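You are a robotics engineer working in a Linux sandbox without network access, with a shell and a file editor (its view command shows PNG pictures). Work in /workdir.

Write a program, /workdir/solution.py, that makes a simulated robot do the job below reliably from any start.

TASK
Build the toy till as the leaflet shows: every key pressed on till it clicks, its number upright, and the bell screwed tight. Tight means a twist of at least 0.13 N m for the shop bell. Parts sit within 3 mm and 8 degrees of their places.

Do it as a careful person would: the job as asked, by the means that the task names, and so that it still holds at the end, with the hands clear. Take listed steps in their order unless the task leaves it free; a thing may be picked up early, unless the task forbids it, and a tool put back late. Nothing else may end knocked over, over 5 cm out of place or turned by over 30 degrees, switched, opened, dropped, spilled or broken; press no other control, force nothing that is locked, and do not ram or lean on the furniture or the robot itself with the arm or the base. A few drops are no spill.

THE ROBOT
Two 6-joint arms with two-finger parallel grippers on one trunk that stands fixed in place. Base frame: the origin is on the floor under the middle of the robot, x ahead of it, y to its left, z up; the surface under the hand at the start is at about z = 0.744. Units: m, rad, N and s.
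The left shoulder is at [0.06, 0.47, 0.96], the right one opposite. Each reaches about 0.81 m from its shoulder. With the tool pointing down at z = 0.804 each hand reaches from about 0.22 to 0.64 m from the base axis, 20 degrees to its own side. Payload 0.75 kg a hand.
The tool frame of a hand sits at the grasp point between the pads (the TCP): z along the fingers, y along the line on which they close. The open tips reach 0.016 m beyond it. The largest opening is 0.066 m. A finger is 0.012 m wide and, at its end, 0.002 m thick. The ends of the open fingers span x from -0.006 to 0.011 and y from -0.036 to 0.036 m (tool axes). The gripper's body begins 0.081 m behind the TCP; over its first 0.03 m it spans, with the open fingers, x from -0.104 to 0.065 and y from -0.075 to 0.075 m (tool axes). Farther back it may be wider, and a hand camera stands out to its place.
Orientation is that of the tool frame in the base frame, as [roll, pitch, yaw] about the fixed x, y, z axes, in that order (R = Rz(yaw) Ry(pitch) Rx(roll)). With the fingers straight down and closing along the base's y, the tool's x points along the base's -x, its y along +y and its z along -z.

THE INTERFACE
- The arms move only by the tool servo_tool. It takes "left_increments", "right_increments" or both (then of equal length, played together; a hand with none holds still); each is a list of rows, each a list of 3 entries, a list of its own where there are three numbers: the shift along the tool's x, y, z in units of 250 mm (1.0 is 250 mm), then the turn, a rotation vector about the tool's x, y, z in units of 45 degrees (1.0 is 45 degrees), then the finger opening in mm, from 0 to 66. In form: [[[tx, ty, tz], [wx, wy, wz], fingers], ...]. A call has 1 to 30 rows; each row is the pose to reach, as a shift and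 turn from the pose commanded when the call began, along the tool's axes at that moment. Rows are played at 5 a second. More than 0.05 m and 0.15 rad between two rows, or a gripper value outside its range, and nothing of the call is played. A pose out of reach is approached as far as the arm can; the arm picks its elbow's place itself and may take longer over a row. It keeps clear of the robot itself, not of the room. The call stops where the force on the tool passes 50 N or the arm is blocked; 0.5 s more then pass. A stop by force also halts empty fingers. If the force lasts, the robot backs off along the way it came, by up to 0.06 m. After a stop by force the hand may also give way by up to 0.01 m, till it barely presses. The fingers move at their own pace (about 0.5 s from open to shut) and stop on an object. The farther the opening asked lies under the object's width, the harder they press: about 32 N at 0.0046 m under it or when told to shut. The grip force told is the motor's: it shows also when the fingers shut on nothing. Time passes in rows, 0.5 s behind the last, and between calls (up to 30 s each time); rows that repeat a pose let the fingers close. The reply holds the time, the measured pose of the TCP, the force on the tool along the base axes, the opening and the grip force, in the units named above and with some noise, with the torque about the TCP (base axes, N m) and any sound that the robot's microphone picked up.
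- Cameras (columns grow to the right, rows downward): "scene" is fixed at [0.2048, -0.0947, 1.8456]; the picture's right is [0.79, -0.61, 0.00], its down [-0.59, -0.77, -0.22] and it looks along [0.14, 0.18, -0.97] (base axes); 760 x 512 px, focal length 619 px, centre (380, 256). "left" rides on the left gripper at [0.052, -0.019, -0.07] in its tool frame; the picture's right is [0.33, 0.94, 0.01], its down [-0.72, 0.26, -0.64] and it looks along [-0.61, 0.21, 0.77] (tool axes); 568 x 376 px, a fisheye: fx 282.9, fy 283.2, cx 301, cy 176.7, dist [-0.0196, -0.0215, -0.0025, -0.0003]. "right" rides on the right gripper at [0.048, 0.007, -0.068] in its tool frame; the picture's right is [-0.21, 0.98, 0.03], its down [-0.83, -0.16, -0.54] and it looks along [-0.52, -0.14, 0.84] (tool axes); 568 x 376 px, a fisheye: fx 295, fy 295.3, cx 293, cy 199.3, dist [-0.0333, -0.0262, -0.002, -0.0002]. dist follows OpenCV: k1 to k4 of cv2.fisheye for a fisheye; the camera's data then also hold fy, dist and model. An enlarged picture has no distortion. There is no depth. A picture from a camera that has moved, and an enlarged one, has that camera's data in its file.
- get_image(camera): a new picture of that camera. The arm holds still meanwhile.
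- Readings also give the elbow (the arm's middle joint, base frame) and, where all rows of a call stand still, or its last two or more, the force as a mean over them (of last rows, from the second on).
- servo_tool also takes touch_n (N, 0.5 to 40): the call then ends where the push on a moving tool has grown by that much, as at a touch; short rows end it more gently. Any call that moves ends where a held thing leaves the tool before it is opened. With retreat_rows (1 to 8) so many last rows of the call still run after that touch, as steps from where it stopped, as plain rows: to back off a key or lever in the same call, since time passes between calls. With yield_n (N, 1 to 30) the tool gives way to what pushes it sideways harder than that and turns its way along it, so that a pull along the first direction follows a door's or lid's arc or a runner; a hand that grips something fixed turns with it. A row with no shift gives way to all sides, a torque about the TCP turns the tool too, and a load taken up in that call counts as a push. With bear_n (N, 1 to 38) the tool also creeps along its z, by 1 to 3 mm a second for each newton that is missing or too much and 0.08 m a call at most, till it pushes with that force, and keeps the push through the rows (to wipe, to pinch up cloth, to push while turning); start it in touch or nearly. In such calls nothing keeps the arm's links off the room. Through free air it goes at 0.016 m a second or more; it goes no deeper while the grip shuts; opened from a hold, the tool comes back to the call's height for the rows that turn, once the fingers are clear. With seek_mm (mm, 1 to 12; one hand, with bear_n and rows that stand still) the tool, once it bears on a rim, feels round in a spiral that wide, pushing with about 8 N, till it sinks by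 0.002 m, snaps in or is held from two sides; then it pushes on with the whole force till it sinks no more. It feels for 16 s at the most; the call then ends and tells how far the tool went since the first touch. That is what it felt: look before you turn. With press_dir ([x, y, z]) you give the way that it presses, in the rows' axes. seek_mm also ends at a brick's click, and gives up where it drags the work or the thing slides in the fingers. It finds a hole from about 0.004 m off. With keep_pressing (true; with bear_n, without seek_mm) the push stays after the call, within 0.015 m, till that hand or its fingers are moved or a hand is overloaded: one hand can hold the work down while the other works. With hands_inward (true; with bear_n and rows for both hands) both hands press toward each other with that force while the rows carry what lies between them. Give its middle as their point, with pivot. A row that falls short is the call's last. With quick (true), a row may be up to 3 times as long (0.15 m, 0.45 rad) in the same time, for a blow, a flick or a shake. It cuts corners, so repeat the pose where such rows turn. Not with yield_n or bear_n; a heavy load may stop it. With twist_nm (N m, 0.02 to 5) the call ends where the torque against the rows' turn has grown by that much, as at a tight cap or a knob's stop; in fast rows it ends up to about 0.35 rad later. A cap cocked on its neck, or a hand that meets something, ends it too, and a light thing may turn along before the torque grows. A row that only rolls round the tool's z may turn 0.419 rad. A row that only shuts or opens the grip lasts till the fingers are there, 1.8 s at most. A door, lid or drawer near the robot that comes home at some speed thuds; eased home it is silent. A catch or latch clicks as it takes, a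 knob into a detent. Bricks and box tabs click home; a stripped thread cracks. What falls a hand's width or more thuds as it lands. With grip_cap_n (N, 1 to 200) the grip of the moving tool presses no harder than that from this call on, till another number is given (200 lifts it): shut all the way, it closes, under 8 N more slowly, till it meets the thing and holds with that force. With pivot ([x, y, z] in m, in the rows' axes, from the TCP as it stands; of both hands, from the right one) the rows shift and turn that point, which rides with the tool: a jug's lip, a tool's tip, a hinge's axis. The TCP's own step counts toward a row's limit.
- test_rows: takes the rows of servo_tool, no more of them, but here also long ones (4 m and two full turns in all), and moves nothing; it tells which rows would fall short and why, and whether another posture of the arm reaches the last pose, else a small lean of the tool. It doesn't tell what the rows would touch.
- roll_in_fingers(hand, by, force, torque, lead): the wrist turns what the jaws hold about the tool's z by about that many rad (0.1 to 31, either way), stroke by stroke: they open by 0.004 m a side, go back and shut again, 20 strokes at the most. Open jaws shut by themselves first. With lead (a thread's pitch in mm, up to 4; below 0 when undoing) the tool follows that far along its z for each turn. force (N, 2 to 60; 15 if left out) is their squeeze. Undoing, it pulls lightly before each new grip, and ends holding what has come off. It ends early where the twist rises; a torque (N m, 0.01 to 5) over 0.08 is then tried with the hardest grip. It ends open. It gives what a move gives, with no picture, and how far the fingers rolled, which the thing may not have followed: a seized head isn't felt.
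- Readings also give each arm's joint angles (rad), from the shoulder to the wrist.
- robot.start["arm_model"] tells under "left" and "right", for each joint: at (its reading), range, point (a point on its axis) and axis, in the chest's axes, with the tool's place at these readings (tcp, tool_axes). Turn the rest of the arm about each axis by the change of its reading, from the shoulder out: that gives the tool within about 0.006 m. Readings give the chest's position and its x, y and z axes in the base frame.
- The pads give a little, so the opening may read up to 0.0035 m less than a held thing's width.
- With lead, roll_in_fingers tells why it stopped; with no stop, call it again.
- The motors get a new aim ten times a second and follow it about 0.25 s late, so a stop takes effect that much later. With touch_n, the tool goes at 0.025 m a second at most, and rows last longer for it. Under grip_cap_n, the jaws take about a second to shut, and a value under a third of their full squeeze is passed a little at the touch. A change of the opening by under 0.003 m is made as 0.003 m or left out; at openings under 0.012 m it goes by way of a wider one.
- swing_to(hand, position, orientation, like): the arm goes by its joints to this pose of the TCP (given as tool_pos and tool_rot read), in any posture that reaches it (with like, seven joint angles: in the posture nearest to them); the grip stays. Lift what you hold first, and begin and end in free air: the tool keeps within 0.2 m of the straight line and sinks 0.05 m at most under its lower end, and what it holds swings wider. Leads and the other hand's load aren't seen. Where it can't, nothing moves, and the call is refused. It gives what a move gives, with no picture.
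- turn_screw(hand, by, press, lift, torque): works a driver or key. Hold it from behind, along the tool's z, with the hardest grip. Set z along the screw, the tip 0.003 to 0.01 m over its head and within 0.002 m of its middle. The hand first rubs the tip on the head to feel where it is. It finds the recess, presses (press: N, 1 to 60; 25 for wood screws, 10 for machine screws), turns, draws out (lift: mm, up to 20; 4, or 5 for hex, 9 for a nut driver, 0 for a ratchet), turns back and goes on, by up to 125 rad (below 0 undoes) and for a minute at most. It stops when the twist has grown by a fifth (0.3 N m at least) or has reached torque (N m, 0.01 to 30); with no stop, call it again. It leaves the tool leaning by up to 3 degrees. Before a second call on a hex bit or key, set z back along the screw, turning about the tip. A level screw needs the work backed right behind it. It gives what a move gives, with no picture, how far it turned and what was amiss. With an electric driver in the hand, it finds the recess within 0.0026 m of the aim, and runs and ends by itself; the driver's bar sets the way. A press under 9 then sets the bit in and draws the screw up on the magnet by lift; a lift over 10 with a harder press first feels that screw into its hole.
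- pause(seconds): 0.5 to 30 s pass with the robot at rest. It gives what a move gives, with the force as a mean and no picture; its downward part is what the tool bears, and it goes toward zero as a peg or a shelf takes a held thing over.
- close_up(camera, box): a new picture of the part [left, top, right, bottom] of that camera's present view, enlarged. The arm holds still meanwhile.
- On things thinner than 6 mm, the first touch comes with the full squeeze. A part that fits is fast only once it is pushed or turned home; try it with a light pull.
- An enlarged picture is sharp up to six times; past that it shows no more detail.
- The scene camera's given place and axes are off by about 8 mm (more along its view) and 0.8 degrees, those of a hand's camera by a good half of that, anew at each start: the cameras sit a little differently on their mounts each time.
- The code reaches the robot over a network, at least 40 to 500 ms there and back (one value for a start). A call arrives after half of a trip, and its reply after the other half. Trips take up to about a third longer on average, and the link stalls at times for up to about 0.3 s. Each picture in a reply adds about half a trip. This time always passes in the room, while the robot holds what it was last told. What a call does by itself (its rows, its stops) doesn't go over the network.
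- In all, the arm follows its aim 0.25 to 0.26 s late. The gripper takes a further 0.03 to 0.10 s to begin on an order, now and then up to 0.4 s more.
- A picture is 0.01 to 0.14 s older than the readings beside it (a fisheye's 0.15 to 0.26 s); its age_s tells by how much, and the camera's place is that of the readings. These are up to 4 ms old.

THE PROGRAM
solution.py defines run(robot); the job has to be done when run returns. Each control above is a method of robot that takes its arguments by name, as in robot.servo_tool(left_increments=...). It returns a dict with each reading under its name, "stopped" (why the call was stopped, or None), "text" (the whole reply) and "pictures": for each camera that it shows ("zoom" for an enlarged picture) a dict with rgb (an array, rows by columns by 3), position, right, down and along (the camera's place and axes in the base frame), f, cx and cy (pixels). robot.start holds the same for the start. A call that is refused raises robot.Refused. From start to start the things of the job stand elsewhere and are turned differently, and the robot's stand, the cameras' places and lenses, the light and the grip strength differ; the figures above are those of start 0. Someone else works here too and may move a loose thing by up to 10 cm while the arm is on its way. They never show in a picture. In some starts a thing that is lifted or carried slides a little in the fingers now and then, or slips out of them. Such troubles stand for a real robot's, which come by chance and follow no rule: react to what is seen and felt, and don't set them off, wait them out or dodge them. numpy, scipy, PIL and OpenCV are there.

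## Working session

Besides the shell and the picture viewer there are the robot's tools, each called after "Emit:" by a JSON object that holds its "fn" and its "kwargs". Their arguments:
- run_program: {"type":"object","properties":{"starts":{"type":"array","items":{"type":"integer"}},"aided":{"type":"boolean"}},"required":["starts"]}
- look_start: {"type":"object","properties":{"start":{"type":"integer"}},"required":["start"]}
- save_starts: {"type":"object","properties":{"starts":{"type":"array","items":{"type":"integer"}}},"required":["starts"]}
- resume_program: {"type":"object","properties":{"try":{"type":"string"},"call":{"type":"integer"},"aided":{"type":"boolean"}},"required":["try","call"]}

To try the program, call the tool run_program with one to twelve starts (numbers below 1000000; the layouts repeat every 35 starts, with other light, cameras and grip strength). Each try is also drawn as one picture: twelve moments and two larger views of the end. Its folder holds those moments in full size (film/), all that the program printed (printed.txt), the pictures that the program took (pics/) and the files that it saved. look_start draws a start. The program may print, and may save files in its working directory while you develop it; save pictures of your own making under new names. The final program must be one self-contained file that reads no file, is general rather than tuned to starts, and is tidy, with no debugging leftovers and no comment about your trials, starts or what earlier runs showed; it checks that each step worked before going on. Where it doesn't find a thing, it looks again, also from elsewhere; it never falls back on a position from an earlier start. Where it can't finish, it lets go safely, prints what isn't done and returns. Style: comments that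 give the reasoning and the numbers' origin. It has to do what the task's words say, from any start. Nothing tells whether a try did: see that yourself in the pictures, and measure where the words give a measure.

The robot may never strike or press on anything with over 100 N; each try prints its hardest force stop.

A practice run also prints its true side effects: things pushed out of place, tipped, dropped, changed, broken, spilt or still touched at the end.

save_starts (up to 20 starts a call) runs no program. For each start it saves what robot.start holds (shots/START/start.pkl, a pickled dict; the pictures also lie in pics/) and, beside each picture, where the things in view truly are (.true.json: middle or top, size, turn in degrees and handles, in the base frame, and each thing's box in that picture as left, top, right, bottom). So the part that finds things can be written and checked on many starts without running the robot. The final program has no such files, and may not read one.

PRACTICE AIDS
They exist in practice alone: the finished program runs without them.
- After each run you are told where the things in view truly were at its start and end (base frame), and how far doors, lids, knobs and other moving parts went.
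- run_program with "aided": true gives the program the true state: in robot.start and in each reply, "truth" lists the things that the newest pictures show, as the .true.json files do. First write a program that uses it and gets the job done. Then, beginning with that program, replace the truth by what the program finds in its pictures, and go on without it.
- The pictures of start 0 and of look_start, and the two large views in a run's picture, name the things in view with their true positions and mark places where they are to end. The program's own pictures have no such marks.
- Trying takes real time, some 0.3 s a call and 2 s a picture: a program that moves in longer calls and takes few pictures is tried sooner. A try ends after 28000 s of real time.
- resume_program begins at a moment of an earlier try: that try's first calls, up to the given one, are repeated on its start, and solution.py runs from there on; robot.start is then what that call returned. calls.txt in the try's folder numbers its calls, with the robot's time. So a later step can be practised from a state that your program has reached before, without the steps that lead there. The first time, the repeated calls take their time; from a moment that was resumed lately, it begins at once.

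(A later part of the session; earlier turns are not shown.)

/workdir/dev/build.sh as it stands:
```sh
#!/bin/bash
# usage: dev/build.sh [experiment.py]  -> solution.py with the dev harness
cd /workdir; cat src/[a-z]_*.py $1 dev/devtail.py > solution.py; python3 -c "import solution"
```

View /tmp/a.png

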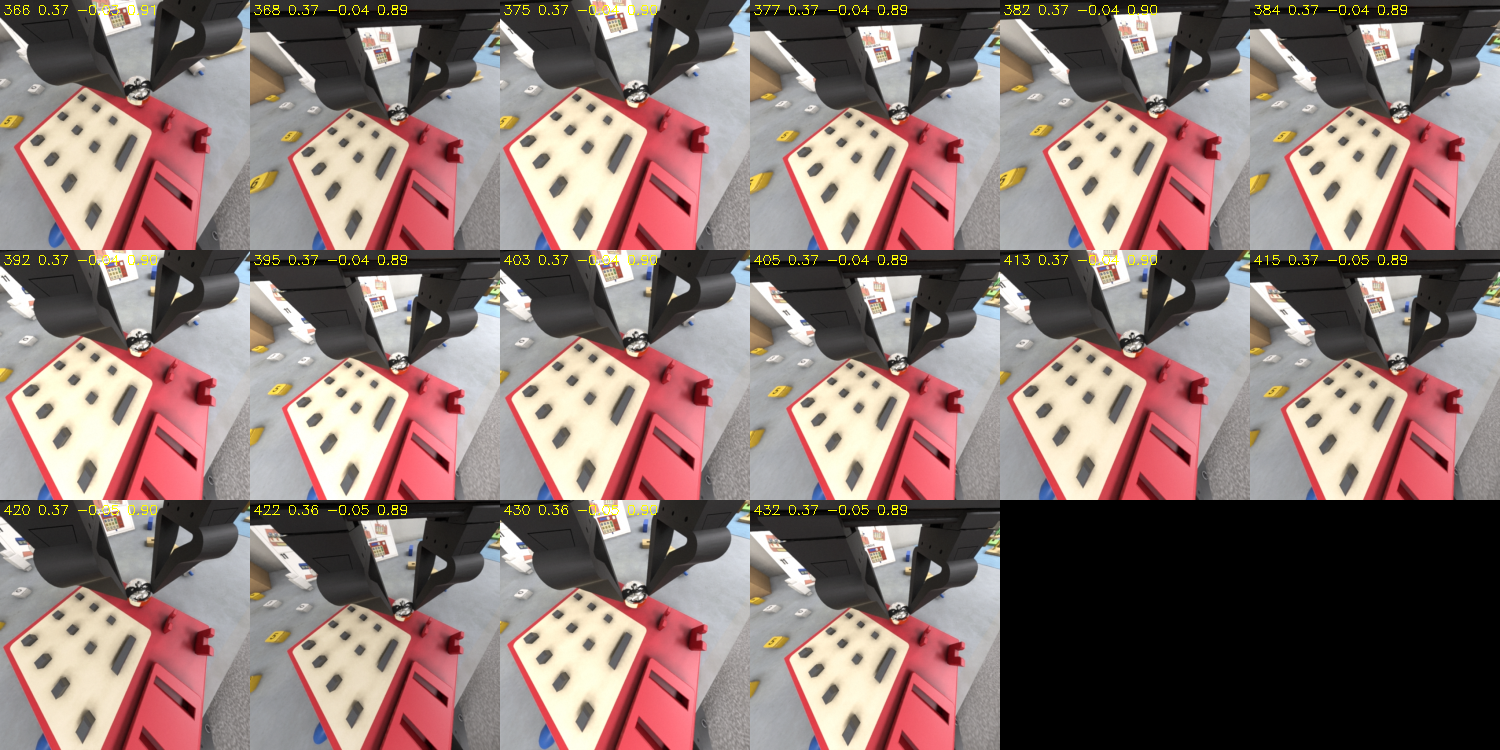

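```bash
cd /workdir && cat src/j_build.py
```

```text
# ---------------------------------------------------------------- building

# How far (mm) each part goes from its first touch to where the hand leaves it.
DEPTHS = {**dict.fromkeys(STEMS, 10.2), **dict.fromkeys(SLOTS, 11.5), "drawer": 49.3, "bell": 7.6, "roll": 25, "post": 13, "display": 15.5}
# Aims (mm along and across the pads) for one attempt after another. Most seats guide a part in from 1.7 mm off, and
# how it sits is least sure along the pads. A round coin finds its own way along its slot, but has only 1 mm across it.
AIMS = [(0, 0), (0, 0), (2, 0), (-2, 0), (0, 1.5), (0, -1.5), (4, 0), (-4, 0)]
COIN_AIMS = [(0, across) for across in (0, 1, -1, 2, -2, 0.5, -0.5, 1.5, -1.5, 3, -3)]
PUSH_FITS = (*STEMS, "post", "display")
PRESSES = (10, 18, 27, 36)                           # N; push fits need up to 32
HOME = 1.6 * MM                                      # a part that stands out less is in place: about half of the 3 mm allowed
WOUND = -2.7                                         # a stroke on the bell turns the wrist from here to the opposite angle
TIGHT = 0.13                                         # N m, the twist asked for
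DOME = lathed("brown", [(17.3 * np.cos(a), 5.5 + 9.3 * np.sin(a)) for a in np.linspace(0, 1.4, 6)])


class Builder(Handler):
    """The leaflet's steps."""

    @property
    def mishaps(self):
        """What can end a step: a failed check, a refused move, or a picture that leaves a fit nothing to work on."""
        return Trouble, self.robot.Refused, ValueError, cv2.error

    def way_out(self, part):
        return self.till.pose[:3, :3] @ (-Y if part.name == "drawer" else Z)

    def standing_out(self, arm):
        """How far the held part is out of its seat."""
        return (arm.tool @ arm.held - self.seat_of(arm.part))[:3, 3] @ self.way_out(arm.part)

    def entered(self, arm):
        """Whether the held part is far enough in to stay: half way; or, as the roll's forks are open, all but 5 mm."""
        return self.standing_out(arm) < (5 if arm.part.name == "roll" else DEPTHS[arm.part.name] / 2) * MM * self.scale

    def seat_tool(self, arm, out=0.0):
        """The tool's pose with the held part so far out of its seat."""
        return shifted(self.tool_for(arm, self.seat_of(arm.part), True), out * self.way_out(arm.part))

    def line_up(self, arm, depth, offset):
        """Brings the held part to 3 mm over its seat, measuring both with the one camera."""
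        self.see_till(arm)
        self.see_held(arm)
        arm.check(arm.line(shifted(self.seat_tool(arm, depth + 3.5 * MM), offset), 0.05))
        self.see_till(arm, 2 * MM)
        self.steer(arm, shifted(self.seat_tool(arm, depth + 3 * MM), offset), 0.9 * MM, Z, 4)

    def slide_in(self, arm, force):
        """Moves the held part into its seat and presses with this force. Tells how far it still stands out."""
        arm.check(arm.line(self.seat_tool(arm), 0.02, push=-force * Z))
        note("slide_in", arm.part.name, force, inv(self.seat_of(arm.part)) @ arm.tool @ arm.held)
        return self.standing_out(arm)

    def feed_drawer(self, arm):
        """Feeds the held drawer in as one does by hand, since its play (1 mm to each side, 2.5 mm overhead) is finer than the arm's aim.

        One corner goes in first, well inside the opening and sinking till it is on the sill. That corner is laid
        against its wall, and the drawer swings straight about it. Where it catches, the camera sees the light till go along.
        """
        drawer, depth = arm.part, DEPTHS["drawer"] * self.scale
        side = 1 if arm.near(self.seat_tool(arm))[5] > 0 else -1          # the way in which the wrist has room
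        corner = np.array([75 * side, 56, 0]) * MM * self.scale

        def tool(aside, inward, up, yaw):
            R = Rz(side * yaw * DEG)
            return self.seat_of(drawer) @ pose(corner - R @ corner + np.array([side * aside, inward - depth, up]) * MM, R) @ inv(arm.held)

        def goes(speed, *stops):
            """Moves by these stops (mm and degrees), and tells how far in the first and the other corner then are."""
            for stop in stops:
                arm.check(arm.line(tool(*stop), speed, learn=False))
            self.see_till(arm, 0.012)
            self.see_held(arm)
            note("feed", inv(self.seat_of(drawer)) @ arm.tool @ arm.held)
            corners = corner * [[1, 1, 1], [-1, 1, 1]]
            return (apply(inv(self.seat_of(drawer)) @ arm.tool @ arm.held, corners) - corners)[:, 1] / MM + depth

        def shoved():
            return norm((self.till.pose - self.route[-1])[:2, 3]) > 0.04          # pushed any farther, the till may shove other things

        def slides(inward=10, up=0):
            """Pushes on by stages. A drawer that sticks turns the till and wedges itself; so it is eased back and straightened."""
            for _ in range(5):
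                aim = min(inward + 22, depth)
                inward = goes(0.025, (0, aim, up, 0)).mean()
                if inward > depth - 6:
                    return True
                if inward < aim - 6:
                    up = 1.2 - up
                    goes(0.02, (0, inward - 4, up, 0))
                if inward < 14 or shoved():
                    break
            return False

        if not drawer.tried and not self.see_held(arm):
            raise Trouble("the drawer sits askew in the fingers")
        self.travel(arm, tool(-4, -20, 3, 5))
        goes(0.03)
        for up in (2.5, 4, 0.5, 2.5):
            goes(0.03, (-4, -4, up, 5))
            self.steer(arm, tool(-4, -3, up, 5), 1.5 * MM, self.way_out(drawer))
            if goes(0.005, (-4, 3, up, 5), (-4, 8, -3, 5))[0] > 3 and goes(0.012, (4, 7, 0, 5), (4, 10, 0, 0))[1] > 3 and slides():
                return
            goes(0.04, (0, -6, 1, 2))
            if shoved():
                break
        raise Trouble("the drawer doesn't go into the till")

    def enter(self, arm):
        """Lowers the held part into its seat. Where it meets the rim, aims again, at last a little to each side."""
        part = arm.part
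        depth = DEPTHS[part.name] * MM * self.scale
        self.travel(arm, self.seat_tool(arm, depth + 0.022))
        for along, across in COIN_AIMS if part.name in SLOTS else AIMS:
            self.line_up(arm, depth, (along * np.cross(Z, arm.tool[:3, 1]) + across * arm.tool[:3, 1]) * MM)
            if depth / 2 < self.slide_in(arm, 2) < depth - 2 * MM:
                self.slide_in(arm, 8)
            if self.entered(arm):
                return
            arm.check(arm.line(raised(arm.tool, depth + 0.015 - self.standing_out(arm)), 0.05))
        raise Trouble(f"the {part} doesn't go into its seat")

    def place(self, part):
        """Takes a part to its seat, presses it in if it is a push fit, and lets go."""
        if part.name == "drawer" and self.stranded(part):                # then the till must face the other hand
            self.site = None
        if self.site is None or part.name in ("drawer", "bell") and self.strayed > 1:       # later, no stem is free to carry it by
            self.bring_till()
        if self.astray(part) and part.name not in SLOTS:           # how it leans isn't sure; on the table it rights itself
            self.fetch(part, park=True)
        arm = self.fetch(part)
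        checkpoint(self, "held " + part.name)
        arm.heard = ""
        (self.feed_drawer if part.name == "drawer" else self.enter)(arm)
        for force in PRESSES if part.name in PUSH_FITS else ():
            if "snap" in arm.heard or (self.slide_in(arm, force) < MM and part.name not in STEMS):
                break
        # A key that hasn't clicked may have slid up in the fingers instead of down its stem.
        if part.name in STEMS and "snap" not in arm.heard and not (self.see_held(arm) and abs(self.standing_out(arm)) < 4 * MM):
            raise Trouble(f"the {part} is not on its stem")
        part.on = self.till
        self.let_go(arm, self.seat_of(part), 3 * MM)
        part.clicked = "snap" in arm.heard           # a key that the fingers held askew clicks only as they open

    def proud(self, arm, part):
        """How far a part on the till stands out of its place, the one way in which its seat leaves it free; infinite if it isn't seen."""
        self.see_till(arm)
        place, way = self.till.pose @ part.place, self.way_out(part)
        pic = arm.look_at(apply(part.pose, part.middle), part.radius + 0.02)
        others, guesses = self.hiding(pic, [part]), [(part.solids, out) for out in (0, 3, 6, 10)]
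        if part.name == "bell":                      # its skirt mirrors the deck, so only the dome shows
            guesses = [([DOME.resized(self.scale)], out) for out in (0, 2, 4, 6, 8)]
        if part.name == "drawer":                    # and of a drawer that is nearly shut, only the knob
            knob = [solid.moved(np.eye(4), solid.look == "blue") for solid in part.solids]
            guesses = [(knob, out) for out in range(0, 80, 4)] + [(part.solids, out) for out in range(40, 104, 4)]
        tilt = 0.003 if part.name in STEMS else 0.02
        spread = 4 * MM * np.abs(way @ place[:3, :3]) + 0.3 * MM + X * 1.5 * MM * (part.name in ("roll", "drawer"))
        fit = max((fit_shape(pic, solids, inv(pic.pose) @ shifted(place, out * MM * way), belief([*spread, tilt, tilt, 0.03]),
                             0.7 * MM, others, 0.3 * MM) for solids, out in guesses), key=lambda f: f.share)
        note("proud", part.name, fit.share, inv(place) @ pic.pose @ fit.T)
        if fit.share < 0.7 or part.name in STEMS and norm((pic.pose @ fit.T - place)[:2, 3]) > 2 * MM:
            return np.inf
        part.pose = pic.pose @ fit.T
        return (part.pose - place)[:3, 3] @ way

    def measure(self, part):
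        """proud, from where the hand is or else from other sides; a doubtful case gets a second view."""
        outs = [self.proud(self.arms[self.busy], part)]
        for spin, side in ((0, 0), (70, 20), (-70, -20), (150, 0)):
            point = apply(part.pose, part.middle - Y * 0.06 * (part.name == "drawer"))
            arm = self.nearest_arm(point)
            if np.isfinite(outs).sum() < 1 + (HOME < min(outs) < 5 * HOME) and self.view_from(arm, point, 0.22, spin * DEG, side * DEG, 20 * DEG):
                outs.append(self.proud(arm, part))
        if np.isfinite(min(outs)) or part.clicked:   # where the camera fails, the click has to do
            return np.nan_to_num(min(outs), posinf=0)
        part.lose()
        raise Trouble(f"the {part} is not seen in its seat")

    def poke(self, part, point, poses):
        """The arm, and its tool's pose in the part's frame, that best has shut fingertips at a point of the part."""
        turned = [Rx(a * DEG) @ Ry(b * DEG) @ Rz(c * 90 * DEG) @ DOWN for a in range(-24, 33, 8) for b in range(-24, 25, 8) for c in range(4)]
        tools = np.array([pose(np.array(point) * MM * self.scale - R @ FINGERTIP, R) for R in turned])
        costs = np.array([self.holds(arm, part, np.array(poses), self.obstacles(part), True, (tools, np.full(len(tools), -LEEWAY)))[0].sum(0)
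                          for arm in self.arms.values()])
        k, best = np.unravel_index(costs.argmin(), costs.shape)
        note("poke", HANDS[k], costs.min(), tools[best])
        if np.isinf(costs.min()):
            raise Trouble(f"no hand reaches the {part}")
        arm = self.arms[HANDS[k]]
        return arm, inv(poses[0]) @ self.holds(arm, part, poses[0][None], [], True, (tools[best][None], np.zeros(1)))[1][0, 0]

    def push_home(self, part, force):
        """Pushes with shut fingertips: on the drawer's knob till the till itself gives way by some mm; else on the part's top."""
        drawer = part.name == "drawer"
        point = (0, -82, 12) if drawer else (0, 0, part.points[:, 2].max() / MM / self.scale)
        arm, tool = self.poke(part, point, [part.pose, self.till.pose @ part.place])
        before = 0.012 * self.way_out(part)
        arm.opening, arm.heard = OPEN, ""
        self.travel(arm, shifted(part.pose @ tool, before + 0.04 * Z))
        self.see_till(arm)
        arm.grip(0)
        arm.check(arm.line(shifted(part.pose @ tool, before), 0.06))
        home = self.till.pose @ part.place @ tool
        if drawer:
            arm.check(arm.line(shifted(home, -0.4 * before), 0.03, learn=False))
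        else:
            arm.check(arm.line(home, 0.02, push=-force * Z))
        arm.check(arm.line(shifted(arm.tool, before), 0.05))
        part.clicked |= "snap" in arm.heard
        arm.rise(HOVER)
        arm.grip(OPEN)

    @staticmethod
    def bear(arm, force):
        """Presses down with about this force from where the tool is; with 0, rests there. The wrist keeps its twist."""
        beyond = arm.beyond(-force * Z)
        aim = arm.q + arm.lead(arm.q, np.clip(beyond / 0.002, -1, 1)) + beyond
        arm.check(arm.play([np.r_[aim[:5], arm.aim[5]]] * 2))

    @staticmethod
    def twist(arm, by, step, **options):
        """Rolls the wrist clockwise, so much a row. Tells why it was stopped, if it was, and the twist then read."""
        stopped = arm.play([arm.aim + np.eye(6)[5] * angle for angle in np.r_[np.arange(step, by, step), by, by]], **options)
        return stopped, arm.reply[arm.hand + "_wrist_torque"][2]

    def stroke(self, arm, idle):
        """Turns the gripped bell through the wrist's range, noting the idle twists. Tells whether it met its seat."""
        self.bear(arm, 4)
        for _ in range(6):
            stopped, twist = self.twist(arm, -WOUND / 3, 0.1, twist_nm=0.12)
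            if stopped or twist > np.median(idle) + 0.12 or arm.gap < arm.span - 2.5 * MM:
                return True
            idle.append(twist)
        return False

    def tighten(self, arm, idle):
        """Twists the seated bell on by small steps, bearing down so that the till's feet hold. Tells the twist reached.

        At 20 N m a rad, a step adds 0.1 N m at the most. A reading is good to 0.04 N m, so the twist is taken
        well past the one asked for; where the pads slip before that, many readings are averaged.
        """
        self.bear(arm, 6)
        twists = [0.0] * 3
        while np.mean(twists[-4:]) < TIGHT + 0.07:
            if len(twists) > 100 or arm.gap < arm.span - 2.5 * MM:
                return np.mean(twists[-20:])
            twists.append(self.twist(arm, 0.005, 0.005)[1] - idle)
            note("tighten", [twists[-1] + idle], idle)
        return np.mean(twists[-4:])

    def screw_bell(self, bell):
        """Screws the bell down, stroke by stroke. The twist read while it runs freely is the wrist's own friction."""
        self.measure(bell)
        costs, tools = zip(*[self.holds(arm, bell, self.seat_of(bell)[None], [], True) for arm in self.arms.values()])
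        k, _, best = np.unravel_index(np.argmin(costs), np.shape(costs))
        if np.isinf(np.min(costs)):
            raise Trouble("no hand reaches the bell")
        arm, grasp, idle = self.arms[HANDS[k]], inv(self.seat_of(bell)) @ tools[k][0, best], [0.1]

        def wound_back(height):
            upright = levelled(self.till.pose @ bell.place, (self.till.pose @ bell.place)[2, 3] + height)
            return arm.chain.fk(np.r_[arm.near(upright @ grasp)[:5], WOUND])

        arm.opening = bell.widths[0] + 0.014
        self.travel(arm, wound_back(0.03))
        for _ in range(12):                          # the thread has four turns, which take five strokes
            height = self.proud(arm, bell)
            if np.isinf(height):
                raise Trouble("the bell is not seen on its stud")
            arm.check(arm.line(wound_back(height), 0.05))
            self.steer(arm, wound_back(height), 0.8 * MM)
            arm.check(arm.grip(0, 2))
            arm.span = bell.widths[0] - 2 * MM       # the pads give that much; a smaller gap means that they are slipping off
            twist = self.stroke(arm, idle) and self.tighten(arm, np.median(idle))
            self.bear(arm, 0)
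            arm.grip(bell.widths[0] + 0.014, 2)
            if twist > TIGHT + 0.015:
                arm.rise(HOVER)
                if self.measure(bell) > HOME:
                    raise Trouble("the bell binds before it is down")
                bell.clicked = True
                return print(f"bell: tightened with {twist:.2f} N m")
            if not arm.aim_known:
                arm.rise(0.03)
                self.travel(arm, wound_back(0.03))
            arm.check(arm.follow([[np.r_[arm.angles[:5], WOUND]]]))
        raise Trouble("the bell doesn't get tight")

    def fit(self, part):
        """One step of the leaflet, from whatever state an earlier attempt has left."""
        if part.on is not self.till:
            self.place(part)
        if part.name == "bell" and not part.clicked:
            self.screw_bell(part)
        home = HOME * (2 if part.name in (*SLOTS, "roll") else 1)         # these have play, which makes them seem higher
        for force in (*PRESSES[1:], None):
            out = self.measure(part)
            # A key's click tells more than the camera. Once a part has been pushed as hard as any needs,
            # a click that wasn't heard or 1 mm of error in the measure doesn't count.
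            if (part.clicked if part.name in STEMS else out < home) or not force and out < home + MM * (part.name not in STEMS):
                part.pose = self.till.pose @ part.place if part.name in PUSH_FITS else part.pose
                return
            if force:
                self.push_home(part, force if part.name in PUSH_FITS else 3)
        raise Trouble(f"the {part} stands out of its place")

    def inspect(self, part):
        point = apply(part.pose, part.middle - Y * 0.06 * (part.name == "drawer"))
        self.view_from(self.nearest_arm(point), point, 0.22, 0, 0, 20 * DEG)
        self.fit(part)

    def persist(self, step, *arguments):
        """Does a step; after a trouble, sorts things out and tries again, unless the troubles keep coming."""
        troubles = []
        while True:
            try:
                if troubles:
                    self.recover()
                return step(*arguments)
            except self.mishaps as trouble:
                note("TROUBLE", trouble, "" if isinstance(trouble, Trouble) else _tb.format_exc())
                troubles.append(str(trouble))
                if troubles.count(troubles[-1]) == 6 or len(troubles) == 14:
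                    raise
                print(trouble)

    def build(self):
        self.measure_up()
        self.persist(self.survey)
        self.persist(self.bring_till)
        for part in self.pieces:
            checkpoint(self, "before " + part.name)
            self.persist(self.fit, part)
            part.done = True
        checkpoint(self, "built")
        for part in self.pieces:                     # what has no catch may have been knocked since it went in
            if not part.clicked:
                part.done = False
                self.persist(self.inspect, part)
                part.done = True

    def retire(self):
        """Lays down what is still held, and folds both arms away."""
        for arm in sorted(self.arms.values(), key=lambda a: a.hand != self.busy):
            try:
                if arm.part:
                    self.recover()
                if arm.hand == self.busy:
                    arm.grip(max(arm.opening, arm.gap + LEEWAY))
                    self.travel(arm, arm.chain.fk(REST))
            except self.mishaps as trouble:
                print(trouble)


def run(robot):
    builder = Builder(robot)
    try:
        builder.build()
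        print("The till is built.")
    except builder.mishaps as trouble:
        print(f"Stopped: {trouble}. Not done:", ", ".join(str(part) for part in builder.pieces if not part.done) or "all of it")
    finally:
        builder.retire()
```

```bash
cd /workdir && cat dev/raw.py && sed -n 360,480p runs/059_start295/calls.txt | cut -c1-170
```

```text
# usage: raw.py 051_223 cols size n... -> /tmp/a.png
import sys,glob,cv2,numpy as np,json,os
d='/workdir/runs/'+sys.argv[1].replace('_','_start'); cols,S=int(sys.argv[2]),int(sys.argv[3]); ims=[]
for a in sys.argv[4:]:
    for n in range(int(a.split('-')[0]),int(a.split('-')[-1])+1):
        f=f'{d}/pics/{n:03d}_zoom.png'
        if not os.path.exists(f): continue
        im=cv2.imread(f)[::-1,::-1]; j=json.load(open(f[:-3]+'json')); s=S/max(im.shape[:2]); im=cv2.resize(im,None,fx=s,fy=s,interpolation=cv2.INTER_AREA)
        c=np.zeros((S,S,3),np.uint8); c[:im.shape[0],:im.shape[1]]=im
        cv2.putText(c,f"{n} "+' '.join('%.2f'%v for v in j['position']),(3,14),0,0.45,(0,255,255),1); ims.append(c)
while len(ims)%cols: ims.append(ims[0]*0)
cv2.imwrite('/tmp/a.png',np.vstack([np.hstack(ims[i:i+cols]) for i in range(0,len(ims),cols)]))
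360 415.4 s servo_tool
361 417.0 s servo_tool
362 417.1 s close_up
363 418.9 s servo_tool
364 418.9 s close_up
365 420.3 s servo_tool
366 421.4 s servo_tool
367 422.6 s servo_tool
368 423.8 s servo_tool
369 427.2 s servo_tool
370 428.7 s servo_tool
371 428.8 s close_up
372 430.6 s servo_tool
373 430.6 s close_up
374 431.9 s servo_tool
375 435.1 s servo_tool
376 438.2 s servo_tool
377 439.7 s servo_tool
378 439.8 s close_up
379 441.6 s servo_tool
380 441.6 s close_up
381 443.1 s servo_tool
382 444.2 s servo_tool
383 445.4 s servo_tool
384 446.6 s servo_tool
385 450.0 s servo_tool
386 451.6 s servo_tool
387 451.6 s close_up
388 453.4 s servo_tool
389 453.4 s close_up
390 454.8 s servo_tool
391 455.9 s servo_tool
392 457.1 s servo_tool
393 458.3 s servo_tool
394 461.7 s servo_tool
395 463.3 s servo_tool
396 464.8 s servo_tool
397 468.0 s servo_tool
398 470.1 s servo_tool
399 470.2 s close_up
400 472.4 s servo_tool
401 473.4 s servo_tool
402 475.2 s servo_tool
403 476.1 s servo_tool
404 478.1 s servo_tool
405 482.6 s servo_tool
406 482.6 s close_up
407 486.5 s servo_tool
408 486.6 s close_up
409 487.6 s servo_tool
410 489.4 s servo_tool
411 490.6 s servo_tool
412 491.8 s servo_tool
413 493.6 s servo_tool
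414 498.0 s servo_tool
415 498.1 s close_up
416 500.1 s servo_tool
417 500.2 s close_up
418 501.6 s servo_tool
419 502.7 s servo_tool
420 503.9 s servo_tool
421 507.1 s servo_tool
422 509.1 s servo_tool
423 510.9 s servo_tool
424 511.9 s servo_tool
425 513.9 s servo_tool
426 514.0 s close_up
427 514.2 s close_up
428 516.7 s servo_tool
429 516.8 s close_up
430 517.0 s close_up
431 519.0 s servo_tool
432 521.5 s servo_tool
433 521.6 s close_up
434 521.9 s close_up
435 523.7 s servo_tool
436 524.9 s servo_tool
437 526.1 s servo_tool
438 527.2 s servo_tool
439 528.4 s servo_tool
440 529.4 s servo_tool
441 533.5 s servo_tool
442 536.1 s servo_tool
443 538.7 s servo_tool
444 541.2 s servo_tool
445 543.8 s servo_tool
446 546.4 s servo_tool
447 547.3 s servo_tool
448 548.5 s servo_tool
449 550.9 s servo_tool
450 553.7 s servo_tool
451 553.7 s close_up
452 554.0 s close_up
453 555.5 s servo_tool
454 556.6 s servo_tool
455 557.8 s servo_tool
456 558.8 s servo_tool
457 562.9 s servo_tool
458 565.5 s servo_tool
459 568.1 s servo_tool
460 570.7 s servo_tool
461 573.2 s servo_tool
462 575.8 s servo_tool
463 576.8 s servo_tool
464 577.9 s servo_tool
465 580.4 s servo_tool
466 583.2 s servo_tool
467 583.2 s close_up
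468 583.5 s close_up
469 585.0 s servo_tool
470 586.2 s servo_tool
471 587.3 s servo_tool
472 588.3 s servo_tool
473 592.5 s servo_tool
474 595.0 s servo_tool
475 597.6 s servo_tool
476 600.2 s servo_tool
477 602.9 s servo_tool
478 605.5 s servo_tool
479 606.5 s servo_tool
480 607.7 s servo_tool
```

```bash
cd /workdir && cat src/i_hand.py
```

```text
# ---------------------------------------------------------------- taking and setting down

HOVER = 0.05                                         # over a grasp; the post's top is 36 mm over the fingertips
CARRY = 0.045                                        # a part is carried this high, which clears all others but the post
WEIGHTS = {"till": 5.0, "drawer": 1.5}               # N, by the arm's sag under them; the other parts weigh next to nothing


class Handler(Planner):
    """Takes parts up and sets them down, looking before and after."""

    def see_again(self, arm, part):
        """Looks whether a part still lies as it did, within a few mm, and notes how it lies now."""
        was, rack = part.pose, self.parts["rack"]
        if part.on is rack:
            pic = arm.look(apply(rack.pose, rack.points * [1.2, 1.8, 3]))
            others = self.hiding(pic, [rack] + [coin for coin in self.pieces if coin.on is rack])
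            T, share = settle_lying(pic, rack, rack.pose, others, 8 * MM)
            if share > 0.6:
                self.put(rack, T)
            score, T = next(((s, P) for coin, s, P in coins_in_rack(pic, self.parts, T, others) if coin is part), (0, None))
        else:
            pic = arm.look_at(apply(was, part.middle), part.radius + 0.02)
            others = self.hiding(pic, [part])
            # Where a side is as bright as the table, the outline may settle beside the part; then nearer guesses are tried.
            score, T = -1, None
            for x, y, reach in np.array([(0, 0, 8), (0, 0, 1), (2, 0, 1), (-2, 0, 1), (0, 2, 1), (0, -2, 1)]) * MM:
                if score < SURE:
                    fit = settle_lying(pic, part, shifted(was, [x, y, 0]), others, reach, self.astray(part))
                    score, T = max((score, T), judge(pic, part, *fit, others, True), key=lambda verdict: verdict[0])
        note("see_again", part.name, score, T if T is None else step_to(was, T) * 1e3)
        if score == 0:
            self.find(part, was[:3, 3])
            track = np.vstack([apply(P, 1.2 * part.points) for P in (was, part.pose)])      # it may have shoved others on its way
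            for other in self.pieces:
                if other is not part and other.on is None and other.pose is not None and overlap(track, apply(other.pose, other.points)):
                    self.find(other, other.pose[:3, 3])
            return False
        part.pose, part.score = T, max(score, part.score)
        return np.all(np.abs(step_to(was, T)) < [6 * MM] * 3 + [0.15] * 3)

    def check_on(self, part):
        arm = self.nearest_arm(part.pose[:3, 3])
        if self.view_from(arm, part.pose[:3, 3], 0.24):
            self.see_again(arm, part)

    def see_till(self, arm, reach=8 * MM):
        """Measures the till from where the hand is."""
        till = self.till
        pic = arm.look(apply(till.pose, TILL[0].points * self.scale * 1.15))
        others = self.hiding(pic, [till] + [part for part in self.pieces if part.on is till]) + self.in_hand(arm)
        solids, level = self.built(pic), levelled(till.pose, till.pose[2, 3])
        T, share = settle(pic, solids, level, others, reach)
        if share < 0.75:
            T, share = max((T, share), settle(pic, solids, level, others, 0.025), key=lambda f: f[1])
        note("see_till", share, step_to(till.pose, T) * 1e3)
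        if share < (0.5 if norm((T - level)[:3, 3]) < 3 * MM else 0.6):
            raise Trouble("the till is not seen where it was")
        self.put(till, T)

    @staticmethod
    def in_hand(arm):
        return [(arm.part.solids, inv(arm.chain.mount) @ arm.held)] if arm.part else []

    def see_held(self, arm):
        """Measures how the part sits in the fingers, and tells whether it was seen there.

        It is taken to slide, and to swivel only if nothing else fits: given that freedom, an outline settles on a bevel's inner edges.
        It can't lean toward a flat pad. One view tells that lean only to a degree, which would be enough to jam the drawer.
        """
        part, mount = arm.part, arm.chain.mount
        if not arm.holding:
            raise Trouble(f"the {part} has slipped out of the fingers")
        if part.name == "bell":                      # it mirrors the fingers, and shows no outline between them
            return False
        pic = arm.look(apply(arm.tool @ arm.held, part.middle + (part.points - part.middle) * (1 + 0.012 / part.radius)))
        ray = unit((apply(arm.held, part.middle) - mount[:3, 3]) * [1, 0, 1])
        others = pic.fingers + [(self.till.solids, inv(pic.pose) @ self.till.pose)] * (part.name == "drawer")

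        def fitted(reach, depth, swivel=0, solids=part.solids):
            held = pose(FINGERTIP / 2 + depth * ray, Ry(swivel * DEG)) @ pose(-FINGERTIP / 2) @ arm.held
            prior = belief([4 * MM, 0.2 * MM, 2 * MM, 0.0003, 0.1 if swivel else 0.003, 0.005], held)
            rough = fit_shape(pic, solids, inv(mount) @ held, prior, reach, others, reach / 14)
            fit = fit_shape(pic, solids, rough.T, prior, MM, others, 0.2 * MM)
            return Fit(fit.T, fit.share / (0.8 if part.name == "drawer" else 1))         # a fifth of its rims don't stand out, yellow on yellow

        best = fitted(4 * MM, 0)
        # Where a key's side mirrors the ground, its groove passes for its lower edge and it seems too far off. Its cap alone then fits.
        if best.share < 0.9 and part.name in STEMS:
            cap = Solid(part.colour, np.maximum(part.points / MM, [-np.inf, -np.inf, GROOVE * part.scale]))
            rival = fitted(4 * MM, 0, solids=[cap])
            best = rival if rival.share > best.share + 0.05 and rival.T[2, 3] < best.T[2, 3] + MM else best
        if best.share < 0.85:                        # it may have slid farther; that has to fit clearly better
            rival = max(fitted(3 * MM, -3 * MM), fitted(3 * MM, 3 * MM), fitted(9 * MM, 0), key=lambda f: f.share)
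            best = rival if rival.share > max(best.share + 0.12, 0.8) else best
        if best.share < 0.7:
            rival = max((fitted(6 * MM, 0, swivel) for swivel in (-25, -10, 10, 25)), key=lambda f: f.share)
            best = rival if rival.share > 0.92 else best
        note("see_held", part.name, best.share, arm.gap * 1e3, best.share and step_to(np.eye(4), mount @ best.T @ inv(arm.held)) * 1e3)
        if best.share > np.interp(norm((mount @ best.T - arm.held)[:3, 3]), [2 * MM, 12 * MM], [0.55, 0.85]):     # a long slide needs good proof
            arm.held = mount @ best.T
        return best.share > 0.7

    @staticmethod
    def steer(arm, T, within, way=Z, tries=3):
        """Trims the tool till the fingertips are near where T has them, and tells how near; along way, a third counts.

        Each order lands about 1 mm off at random, so this is a matter of trying again.
        """
        for k in range(tries + 1):
            miss = apply(T, FINGERTIP) - apply(arm.tool, FINGERTIP)
            off = norm(miss - 2 / 3 * (miss @ way) * way)
            if off < within or k == tries:
                note("steer", k, miss * 1e3)
                return off
            arm.trim(T)

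    def take(self, arm, part, width, tool, squarely=True):
        """From the hover over a part: down, with the fingers as wide as its neighbours allow, and grip.

        The pads give up to 3.5 mm. A wider gap than the part means that it is askew, which will do on the way to a stopover.
        """
        ways = width + 2 * LEEWAY * np.array([2.4, 2, 1.5, 1])
        free = self.crowding(arm, np.array([tool] * 3), ways[:3] + 4 * MM, self.obstacles(part)[:1]) == 0
        arm.grip(ways[np.argmax([*free, True])])
        part.tried.append(tool)
        arm.check(arm.line(raised(tool, 0.5 * MM), 0.08))
        if self.steer(arm, tool, 2 * MM, tool[:3, 1]) > 6 * MM:
            raise Trouble(f"the fingers don't get down beside the {part}")
        arm.check(arm.grip(0, 2))
        note("grip", part.name, arm.gap * 1e3, width * 1e3, arm.reply[arm.hand + "_grip_force"])
        if not -min(4.5 * MM, 0.7 * width) < arm.gap - width < (2.5 if squarely else 6) * MM:
            raise Trouble(f"the fingers shut to {arm.gap / MM:.1f} mm on the {part}")
        part.tried.pop()
        grasps = (part.twins[:, None] @ part.grasps).reshape(-1, 4, 4)
        found = inv(part.pose) @ arm.tool
        grasp = grasps[np.argmin(np.sum((grasps - found) ** 2 * [1, 1, 1, 1e3], (1, 2)))]
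        arm.part, arm.held = part, inv(nudge(grasp, step_to(grasp, found) * [1, 0, 1, 0, 1, 0]))
        arm.span, arm.origin, arm.load = arm.gap, part.pose, WEIGHTS.get(part.name, 0.0)
        part.pose = part.on = None

    @staticmethod
    def let_go(arm, T, leeway=LEEWAY):
        """Opens the fingers a little, with the part at rest at pose T, and draws the hand up.

        A light part can cling to a pad. Shutting the fingers over it tells; then it is pressed down and let go again.
        """
        part, tool, arm.load = arm.part, arm.tool, 0.0
        for _ in range(3):
            arm.grip(arm.span + 2 * leeway + MM, 2)
            part.pose, arm.part = T, None
            arm.rise(HOVER, 0.1)
            arm.grip(0)
            if arm.gap < 2 * MM:
                return arm.check(arm.grip(OPEN))
            part.pose, arm.part = None, part
            arm.check(arm.line(raised(tool, -2 * MM), 0.04, learn=False))
        part.on = None
        raise Trouble(f"the {part} clings to the fingers")

    def tool_for(self, arm, T, seating=False):
        """The tool's pose that has the held part at pose T, or at a twin of it."""
        cost, tools = self.holds(arm, arm.part, T[None], self.obstacles(arm.part, 10.0), seating,
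                                 (inv(arm.held)[None], np.array([arm.gap])))
        if np.isinf(cost[0, 0]):
            raise Trouble(f"the {arm.part} has turned in the fingers")
        return tools[0, 0]

    def set_down(self, arm, T):
        """Lays the held part at pose T, unless the camera sees or the hand feels that something has been put there."""
        part = arm.part
        self.travel(arm, raised(self.tool_for(arm, T), CARRY))
        self.see_held(arm)
        ground = np.vstack([np.r_[T[:2, 3], self.table] + circle(share * (part.radius + 0.012), 0) for share in (0.3, 0.7, 1)])
        view = Overview(arm.look_at(ground.mean(0), part.radius + 0.06), self.table)
        coloured = (view.tints != GREY) & ~view.covered(self.hiding(view.pic, ()) + self.in_hand(arm), 4)
        note("set_down", view.shows(coloured, ground).mean())
        if T is arm.origin or view.shows(coloured, ground).mean() < 0.08:
            arm.load = 0.0                           # the table is to bear it
            arm.line(self.tool_for(arm, T), 0.05, learn=False)
            note("down", (arm.tool @ arm.held - T)[:3, 3] * 1e3)
            if T is arm.origin or (arm.tool @ arm.held - T)[2, 3] < 7 * MM:
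                return self.let_go(arm, T)
        self.floor = stamp(np.uint8(self.floor), ground, 0) > 0
        raise Trouble(f"something lies where the {part} was to be set down")

    def put_aside(self, arm):
        """Lays the held part on free table: back where it lay; else upright if the hand can; else as it hangs in the fingers."""
        part, grasp = arm.part, (inv(arm.held)[None], np.array([arm.gap]))
        obstacles = self.obstacles(part, 10.0)
        vacant = self.heights()[cells_of(apply(arm.origin, edge_points(part.solids[:1])))].max() < self.table + 5 * MM
        for R in [None] * bool(vacant and part.name not in SLOTS) + [part.rests[0][0][:3, :3], (arm.tool @ arm.held)[:3, :3]]:
            poses = arm.origin[None] if R is None else self.lying(part, R)
            cost = self.holds(arm, part, poses, obstacles, grasps=grasp)[0][:, 0] if len(poses) else [np.inf]
            if np.min(cost) < 10:
                return self.set_down(arm, arm.origin if R is None else poses[np.argmin(cost)])
        self.set_down(arm, arm.origin)

    def fetch(self, part, park=False):
        """Gets the part into a hand that can seat it; or, to park it, onto free table.

        A part that has not moved, yet doesn't show from two sides close by, is taken as it was measured from farther off.
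        """
        unseen = 0
        for _ in range(8):
            arm, width, tool, stopover = self.plan(part, park)
            was, arm.opening = part.pose, OPEN
            self.travel(arm, raised(tool, HOVER))
            if unseen > 1 or self.see_again(arm, part):
                self.take(arm, part, width, part.pose @ inv(was) @ tool, stopover is None)
                arm.rise(CARRY)
                self.see_held(arm)
                if stopover is not None:
                    self.set_down(arm, stopover)
                if stopover is None or park:
                    return arm
                unseen = 0
            elif norm((part.pose - was)[:3, 3]) < 6 * MM:
                part.tried.append(tool)
                unseen += 1
        raise Trouble(f"the {part} could not be taken")

    def in_the_way(self, part):
        """Whether a part lies on the till's site; or on its way there, unless it can't be moved and the till must go over it."""
        points = apply(part.pose, part.points)
        return overlap(self.footprint(self.site, 0.01, part), points) or overlap(self.swept(), points) and self.movable(part)

    def clear_site(self):
        """Parks what lies on the till's site or close behind it; then makes sure that nothing near it has been moved onto it meanwhile."""
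        def behind(part):
            return self.shielded(part, self.site[None])[0] and self.movable(part)

        for again in range(3):
            for part in sorted(self.loose, key=lambda p: -p.pose[1, 3]):
                if self.in_the_way(part) or not again and behind(part):
                    self.fetch(part, park=True)
            for part in sorted(self.loose, key=lambda p: p.pose[1, 3]):
                if overlap(self.footprint(self.site, 0.1), apply(part.pose, part.points)):
                    self.check_on(part)
            if not any(map(self.in_the_way, self.loose)):
                return
        raise Trouble("the till's site can't be cleared")

    def routes_to(self, site):
        """The till's poses on the way to a site, straight or bowed to a side. It turns late, when it is clear of its neighbours."""
        start = self.till.pose
        shift, angle = (site - start)[:3, 3], yaw_of(site @ inv(start))
        for bow in (0, 0.02, -0.02, 0.04, -0.04, 0.06, -0.06):
            yield np.array([pose(start[:3, 3] + s * shift + bow * np.sin(np.pi * s) * Y, Rz(s * s * angle) @ start[:3, :3])
                            for s in np.linspace(0, 1, 13)])

    def carries(self, arm, route, obstacles):
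        """For each grasp, the costs of carrying the till from the start of a route to each of its poses, and from each to its end."""
        till = self.till
        tips = till.grasps[:, :3, 3] + till.grasps[:, :3, :3] @ FINGERTIP
        cost, tools = self.holds(arm, till, route, obstacles)
        cost += 30 * norm(tips[:, :2] * (1 - np.abs(till.grasps[:, :2, 1])))             # off its middle, it would swivel between the pads
        # A stretched arm barely lifts the till. Leaning the tool brings the wrist, 0.2 m behind it, nearer the shoulder.
        cost += (np.maximum(norm(tools[..., :2, 3] - 0.2 * tools[..., :2, 2] - arm.chain.shoulder[:2]) - 0.48, 0) / 0.04) ** 2
        some = np.isfinite(cost).any(0)
        own = [(cv2.dilate(self.heights(self.pieces), disc(2 * MM)), np.inf)]             # a leaning hand may meet the till itself
        cost[:, some] += self.crowding(arm, till.pose @ till.grasps[some], till.widths[some] + 4 * LEEWAY, own)
        angles = arm.chain.ik_many((route[:, None] @ till.grasps).reshape(-1, 4, 4))[0].reshape(*cost.shape, 6)
        breaks = np.cumsum(np.isinf(cost) | (np.abs(np.diff(angles, axis=0, prepend=angles[:1])).max(2) > 0.7), 0)
        return np.where(breaks == 0, cost[0] + cost, np.inf), np.where(breaks == breaks[-1], cost + cost[-1], np.inf)

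    def till_move(self, sites, prices):
        """Settles on one of these sites and on the route there, on which the till may be set down once for a fresh grasp.

        Gives the first leg: the arm, its grasp's number, and the till's poses.
        """
        till, obstacles, arms, least = self.till, self.obstacles(self.till), list(self.arms.values()), np.inf
        fixed = np.maximum(self.heights([till, *filter(self.movable, self.pieces)]), self.clutter) > self.table + MM
        no_room = fixed | ~self.floor
        ground = np.vstack([share * edge_points(till.solids[:1]) for share in np.linspace(0.2, 1.1, 7)])
        for site, price in zip(sites, prices):
            if price >= least:
                break
            route = min(self.routes_to(site), key=lambda poses: sum(fixed[cells_of(apply(T, ground))].sum() for T in poses[2:]))
            there, onward = np.stack([self.carries(arm, route, obstacles) for arm in arms], 1)
            stops = [np.inf if no_room[cells_of(apply(T, ground))].any() else 2 * REGRASP for T in route[1:-1]]
            totals = price + there + np.r_[np.inf, stops + onward.min((0, 2))[1:-1], 0][:, None]
            if totals.min() < least:
                a, stop, k = np.unravel_index(totals.argmin(), totals.shape)
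                least, self.site, self.route = totals.min(), site, route
        if np.isinf(least):
            self.site = None
            raise Trouble("no hand can carry the till")
        note("till_move", least, arms[a].hand, till.grasps[k], self.site, stop)
        return arms[a], k, self.route[:stop + 1]

    def carry_till(self, arm, k, route):
        """Carries the till along a route by a key's stem."""
        till = self.till
        grasp, arm.opening = till.grasps[k], OPEN
        self.travel(arm, raised(till.pose @ grasp, HOVER))
        self.see_till(arm)
        # It is carried low, in case it slips, and lifted higher only if it has to pass over something.
        passed = np.any([stamp(np.zeros(GRID, np.uint8), apply(T, 1.03 * till.points), 1) for T in route[1:]], 0)
        lift = np.clip(np.maximum(self.heights([till]), self.clutter)[passed].max() - self.table + 0.025, 0.035, 0.085)
        way = [arm.near(raised(T @ grasp, min(lift, 0.03 + 0.015 * n))) for n, T in enumerate(route)]
        self.take(arm, till, till.widths[k], till.pose @ grasp)
        # So loaded, the joints' friction alone can read as enough force for a stop; then the way is taken up again.
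        for _ in range(4):
            if not arm.follow([way[:1], way], 0.05) or not arm.holding:
                break
            way = way[np.argmin(norm(way - arm.angles)):]
        arm.load = 0.0
        if not arm.holding or norm((arm.tool - route[-1] @ grasp)[:2, 3]) > 0.03:
            raise Trouble("the till could not be carried to its site")
        arm.check(arm.line(route[-1] @ grasp, 0.04, learn=False))
        self.let_go(arm, route[-1])
        self.see_till(arm, 0.02)

    @property
    def strayed(self):
        """How far the till is off its site, as a share of what the choice of the site allows for."""
        step = step_to(self.site, self.till.pose)
        return max(norm(step[:2]) / STRAY, abs(step[5]) / STRAY_TURN)

    def bring_till(self):
        """Clears a site that both hands reach, and brings the till there."""
        if self.site is None:
            self.till_move(*self.sites())
        for _ in range(3):
            leg = self.till_move([self.site], [0])
            self.clear_site()
            checkpoint(self, "parked")
            self.carry_till(*leg)
            if self.strayed < 0.7:
                self.route = [self.till.pose]
                return
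        raise Trouble("the till has not come to its site")

    def recover(self):
        """After a trouble: empties the hands, draws them up, and finds out anew where the things near them are."""
        spot = self.arms[self.busy].tool[:3, 3]
        for arm in sorted(self.arms.values(), key=lambda a: a.hand != self.busy):
            if arm.part is self.till:
                T, arm.load = levelled(arm.tool @ arm.held, self.table), 0.0
                if arm.holding:
                    arm.follow([[arm.near(T @ inv(arm.held))]], 0.04, False)
                self.let_go(arm, T)
            elif arm.holding:
                arm.part.tried.append(arm.tool)
                self.withdraw(arm)
                self.see_held(arm)
                self.put_aside(arm)
            elif arm.hand == self.busy:
                arm.part, arm.load = None, 0.0
                arm.grip(max(arm.opening, arm.gap + LEEWAY))
                arm.rise(HOVER * (arm.tool[2, 3] < self.table + 0.2))
        self.find_till_again()
        for part in self.pieces:
            if part.pose is None or part.on is None and part.score < LIKELY:
                self.find(part, spot)
            elif part.on is None and norm((part.pose[:3, 3] - spot)[:2]) < part.radius + 0.13:
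                self.check_on(part)

    def withdraw(self, arm):
        """Draws the held part out of its seat, if it is in it."""
        x, y, z = (inv(self.seat_of(arm.part)) @ arm.tool @ arm.held)[:3, 3]
        if arm.part.name == "drawer" and abs(x) < 0.02 and y > -0.07 and z < 0.01:
            arm.check(arm.line(shifted(arm.tool, (-0.075 - y) * self.till.pose[:3, 1]), 0.04, learn=False))
        arm.rise(0.03)
```

```bash
cd /workdir && ls runs/059_start295/pics | awk -F_ '$1>=335 && $1<=485' | grep png | tr '\n' ' '; python3 - <<'E'
import cv2,glob,numpy as np,json,os
d='/workdir/runs/059_start295/pics'
ims=[]
for n in range(345,440):
    f=f'{d}/{n:03d}_zoom.png'
    if not os.path.exists(f): continue
    im=cv2.imread(f)[::-1,::-1]; print(n,im.shape,end='; ')
    h,w=im.shape[:2]
    c=im[int(.25*h):int(.6*h),int(.4*w):int(.75*w)]
    c=cv2.resize(c,(300,300),interpolation=cv2.INTER_CUBIC).copy(); cv2.putText(c,str(n),(3,14),0,.5,(0,255,255),1); ims.append(c)
while len(ims)%5: ims.append(ims[0]*0)
cv2.imwrite('/tmp/a.png',np.vstack([np.hstack(ims[i:i+5]) for i in range(0,len(ims),5)]))
E
```

```text
335_zoom.png 337_zoom.png 338_zoom.png 343_zoom.png 344_zoom.png 346_zoom.png 354_zoom.png 355_zoom.png 358_zoom.png 366_zoom.png 368_zoom.png 375_zoom.png 377_zoom.png 382_zoom.png 384_zoom.png 392_zoom.png 395_zoom.png 403_zoom.png 405_zoom.png 413_zoom.png 415_zoom.png 420_zoom.png 422_zoom.png 430_zoom.png 432_zoom.png 442_zoom.png 450_zoom.png 452_zoom.png 459_zoom.png 461_zoom.png 471_zoom.png 472_zoom.png 474_zoom.png 475_zoom.png 478_zoom.png 479_zoom.png 346 (568, 568, 3); 354 (568, 568, 3); 355 (568, 568, 3); 358 (568, 568, 3); 366 (568, 568, 3); 368 (568, 568, 3); 375 (568, 568, 3); 377 (568, 568, 3); 382 (568, 568, 3); 384 (568, 568, 3); 392 (568, 568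, 3); 395 (568, 568, 3); 403 (568, 568, 3); 405 (568, 568, 3); 413 (568, 568, 3); 415 (568, 568, 3); 420 (568, 568, 3); 422 (568, 568, 3); 430 (568, 568, 3); 432 (568, 568, 3); 
```

View /tmp/a.png

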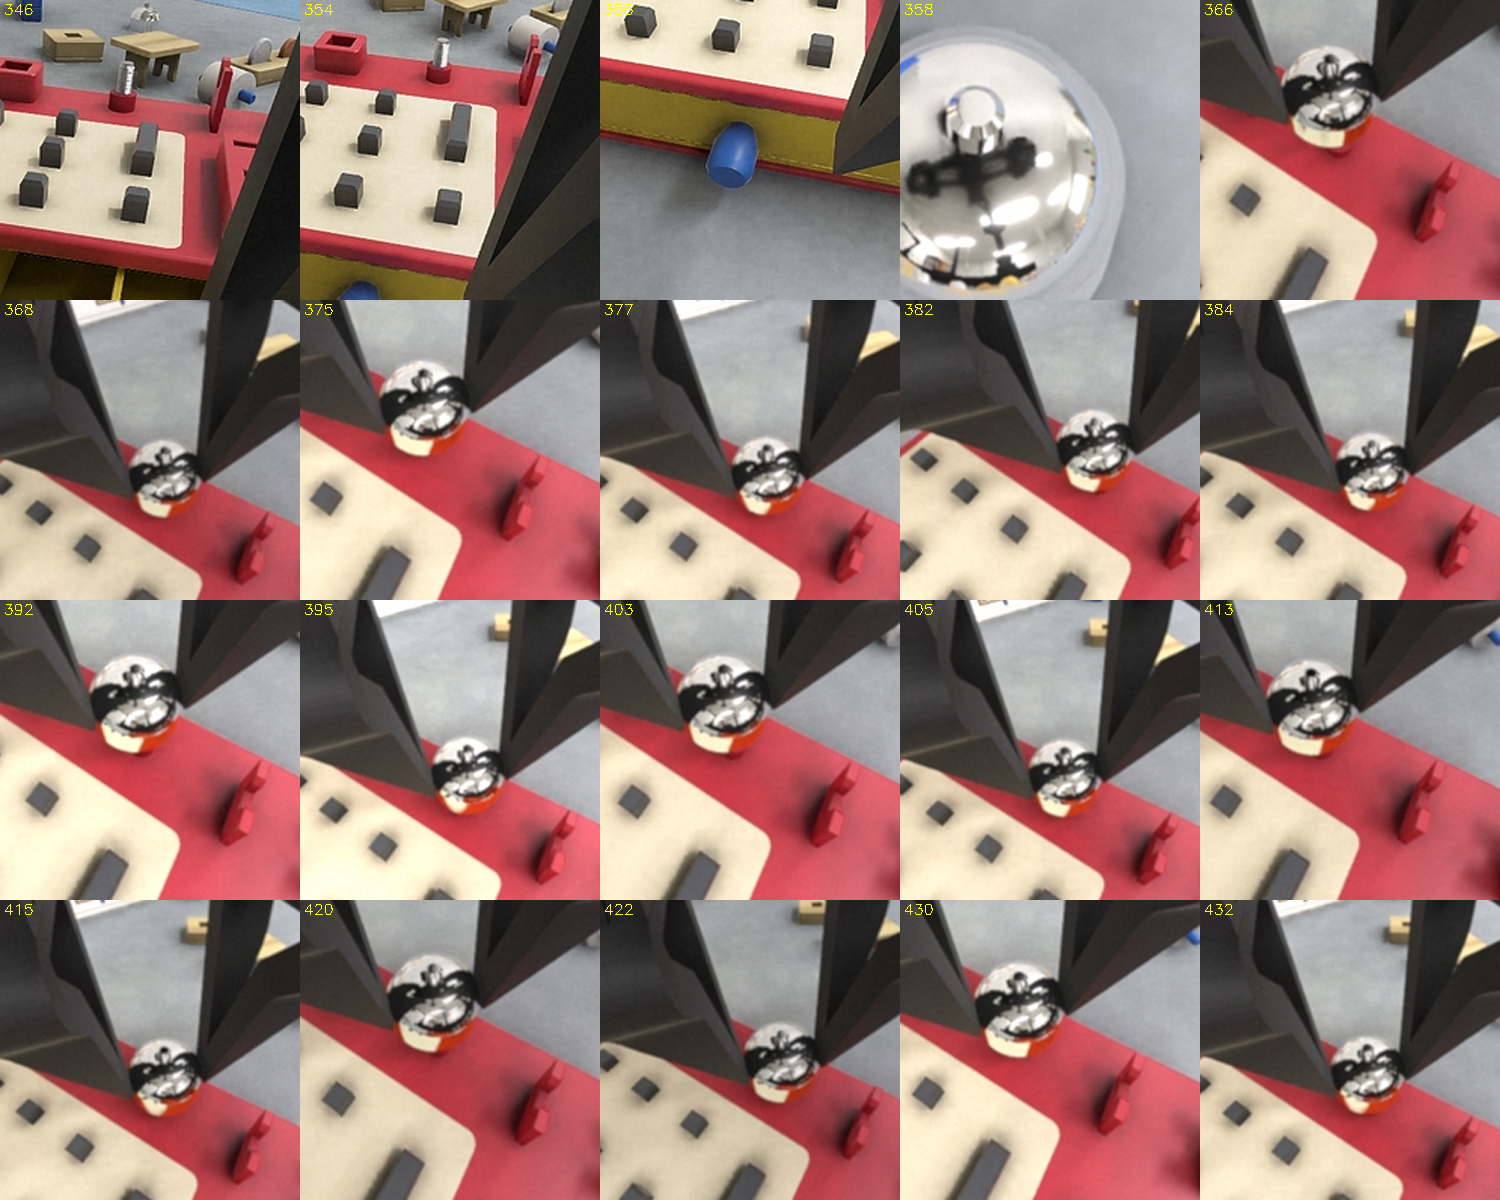

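```bash
cd /workdir && dev/build.sh && python3 -c "
for s in (294,364,399,357,371,380,393,411): print(s,s%35)"; df -h /workdir | tail -1
```

```text
294 14
364 14
399 14
357 7
371 21
380 30
393 8
411 26
/dev/vda        252G   24G   58G  29% /
```

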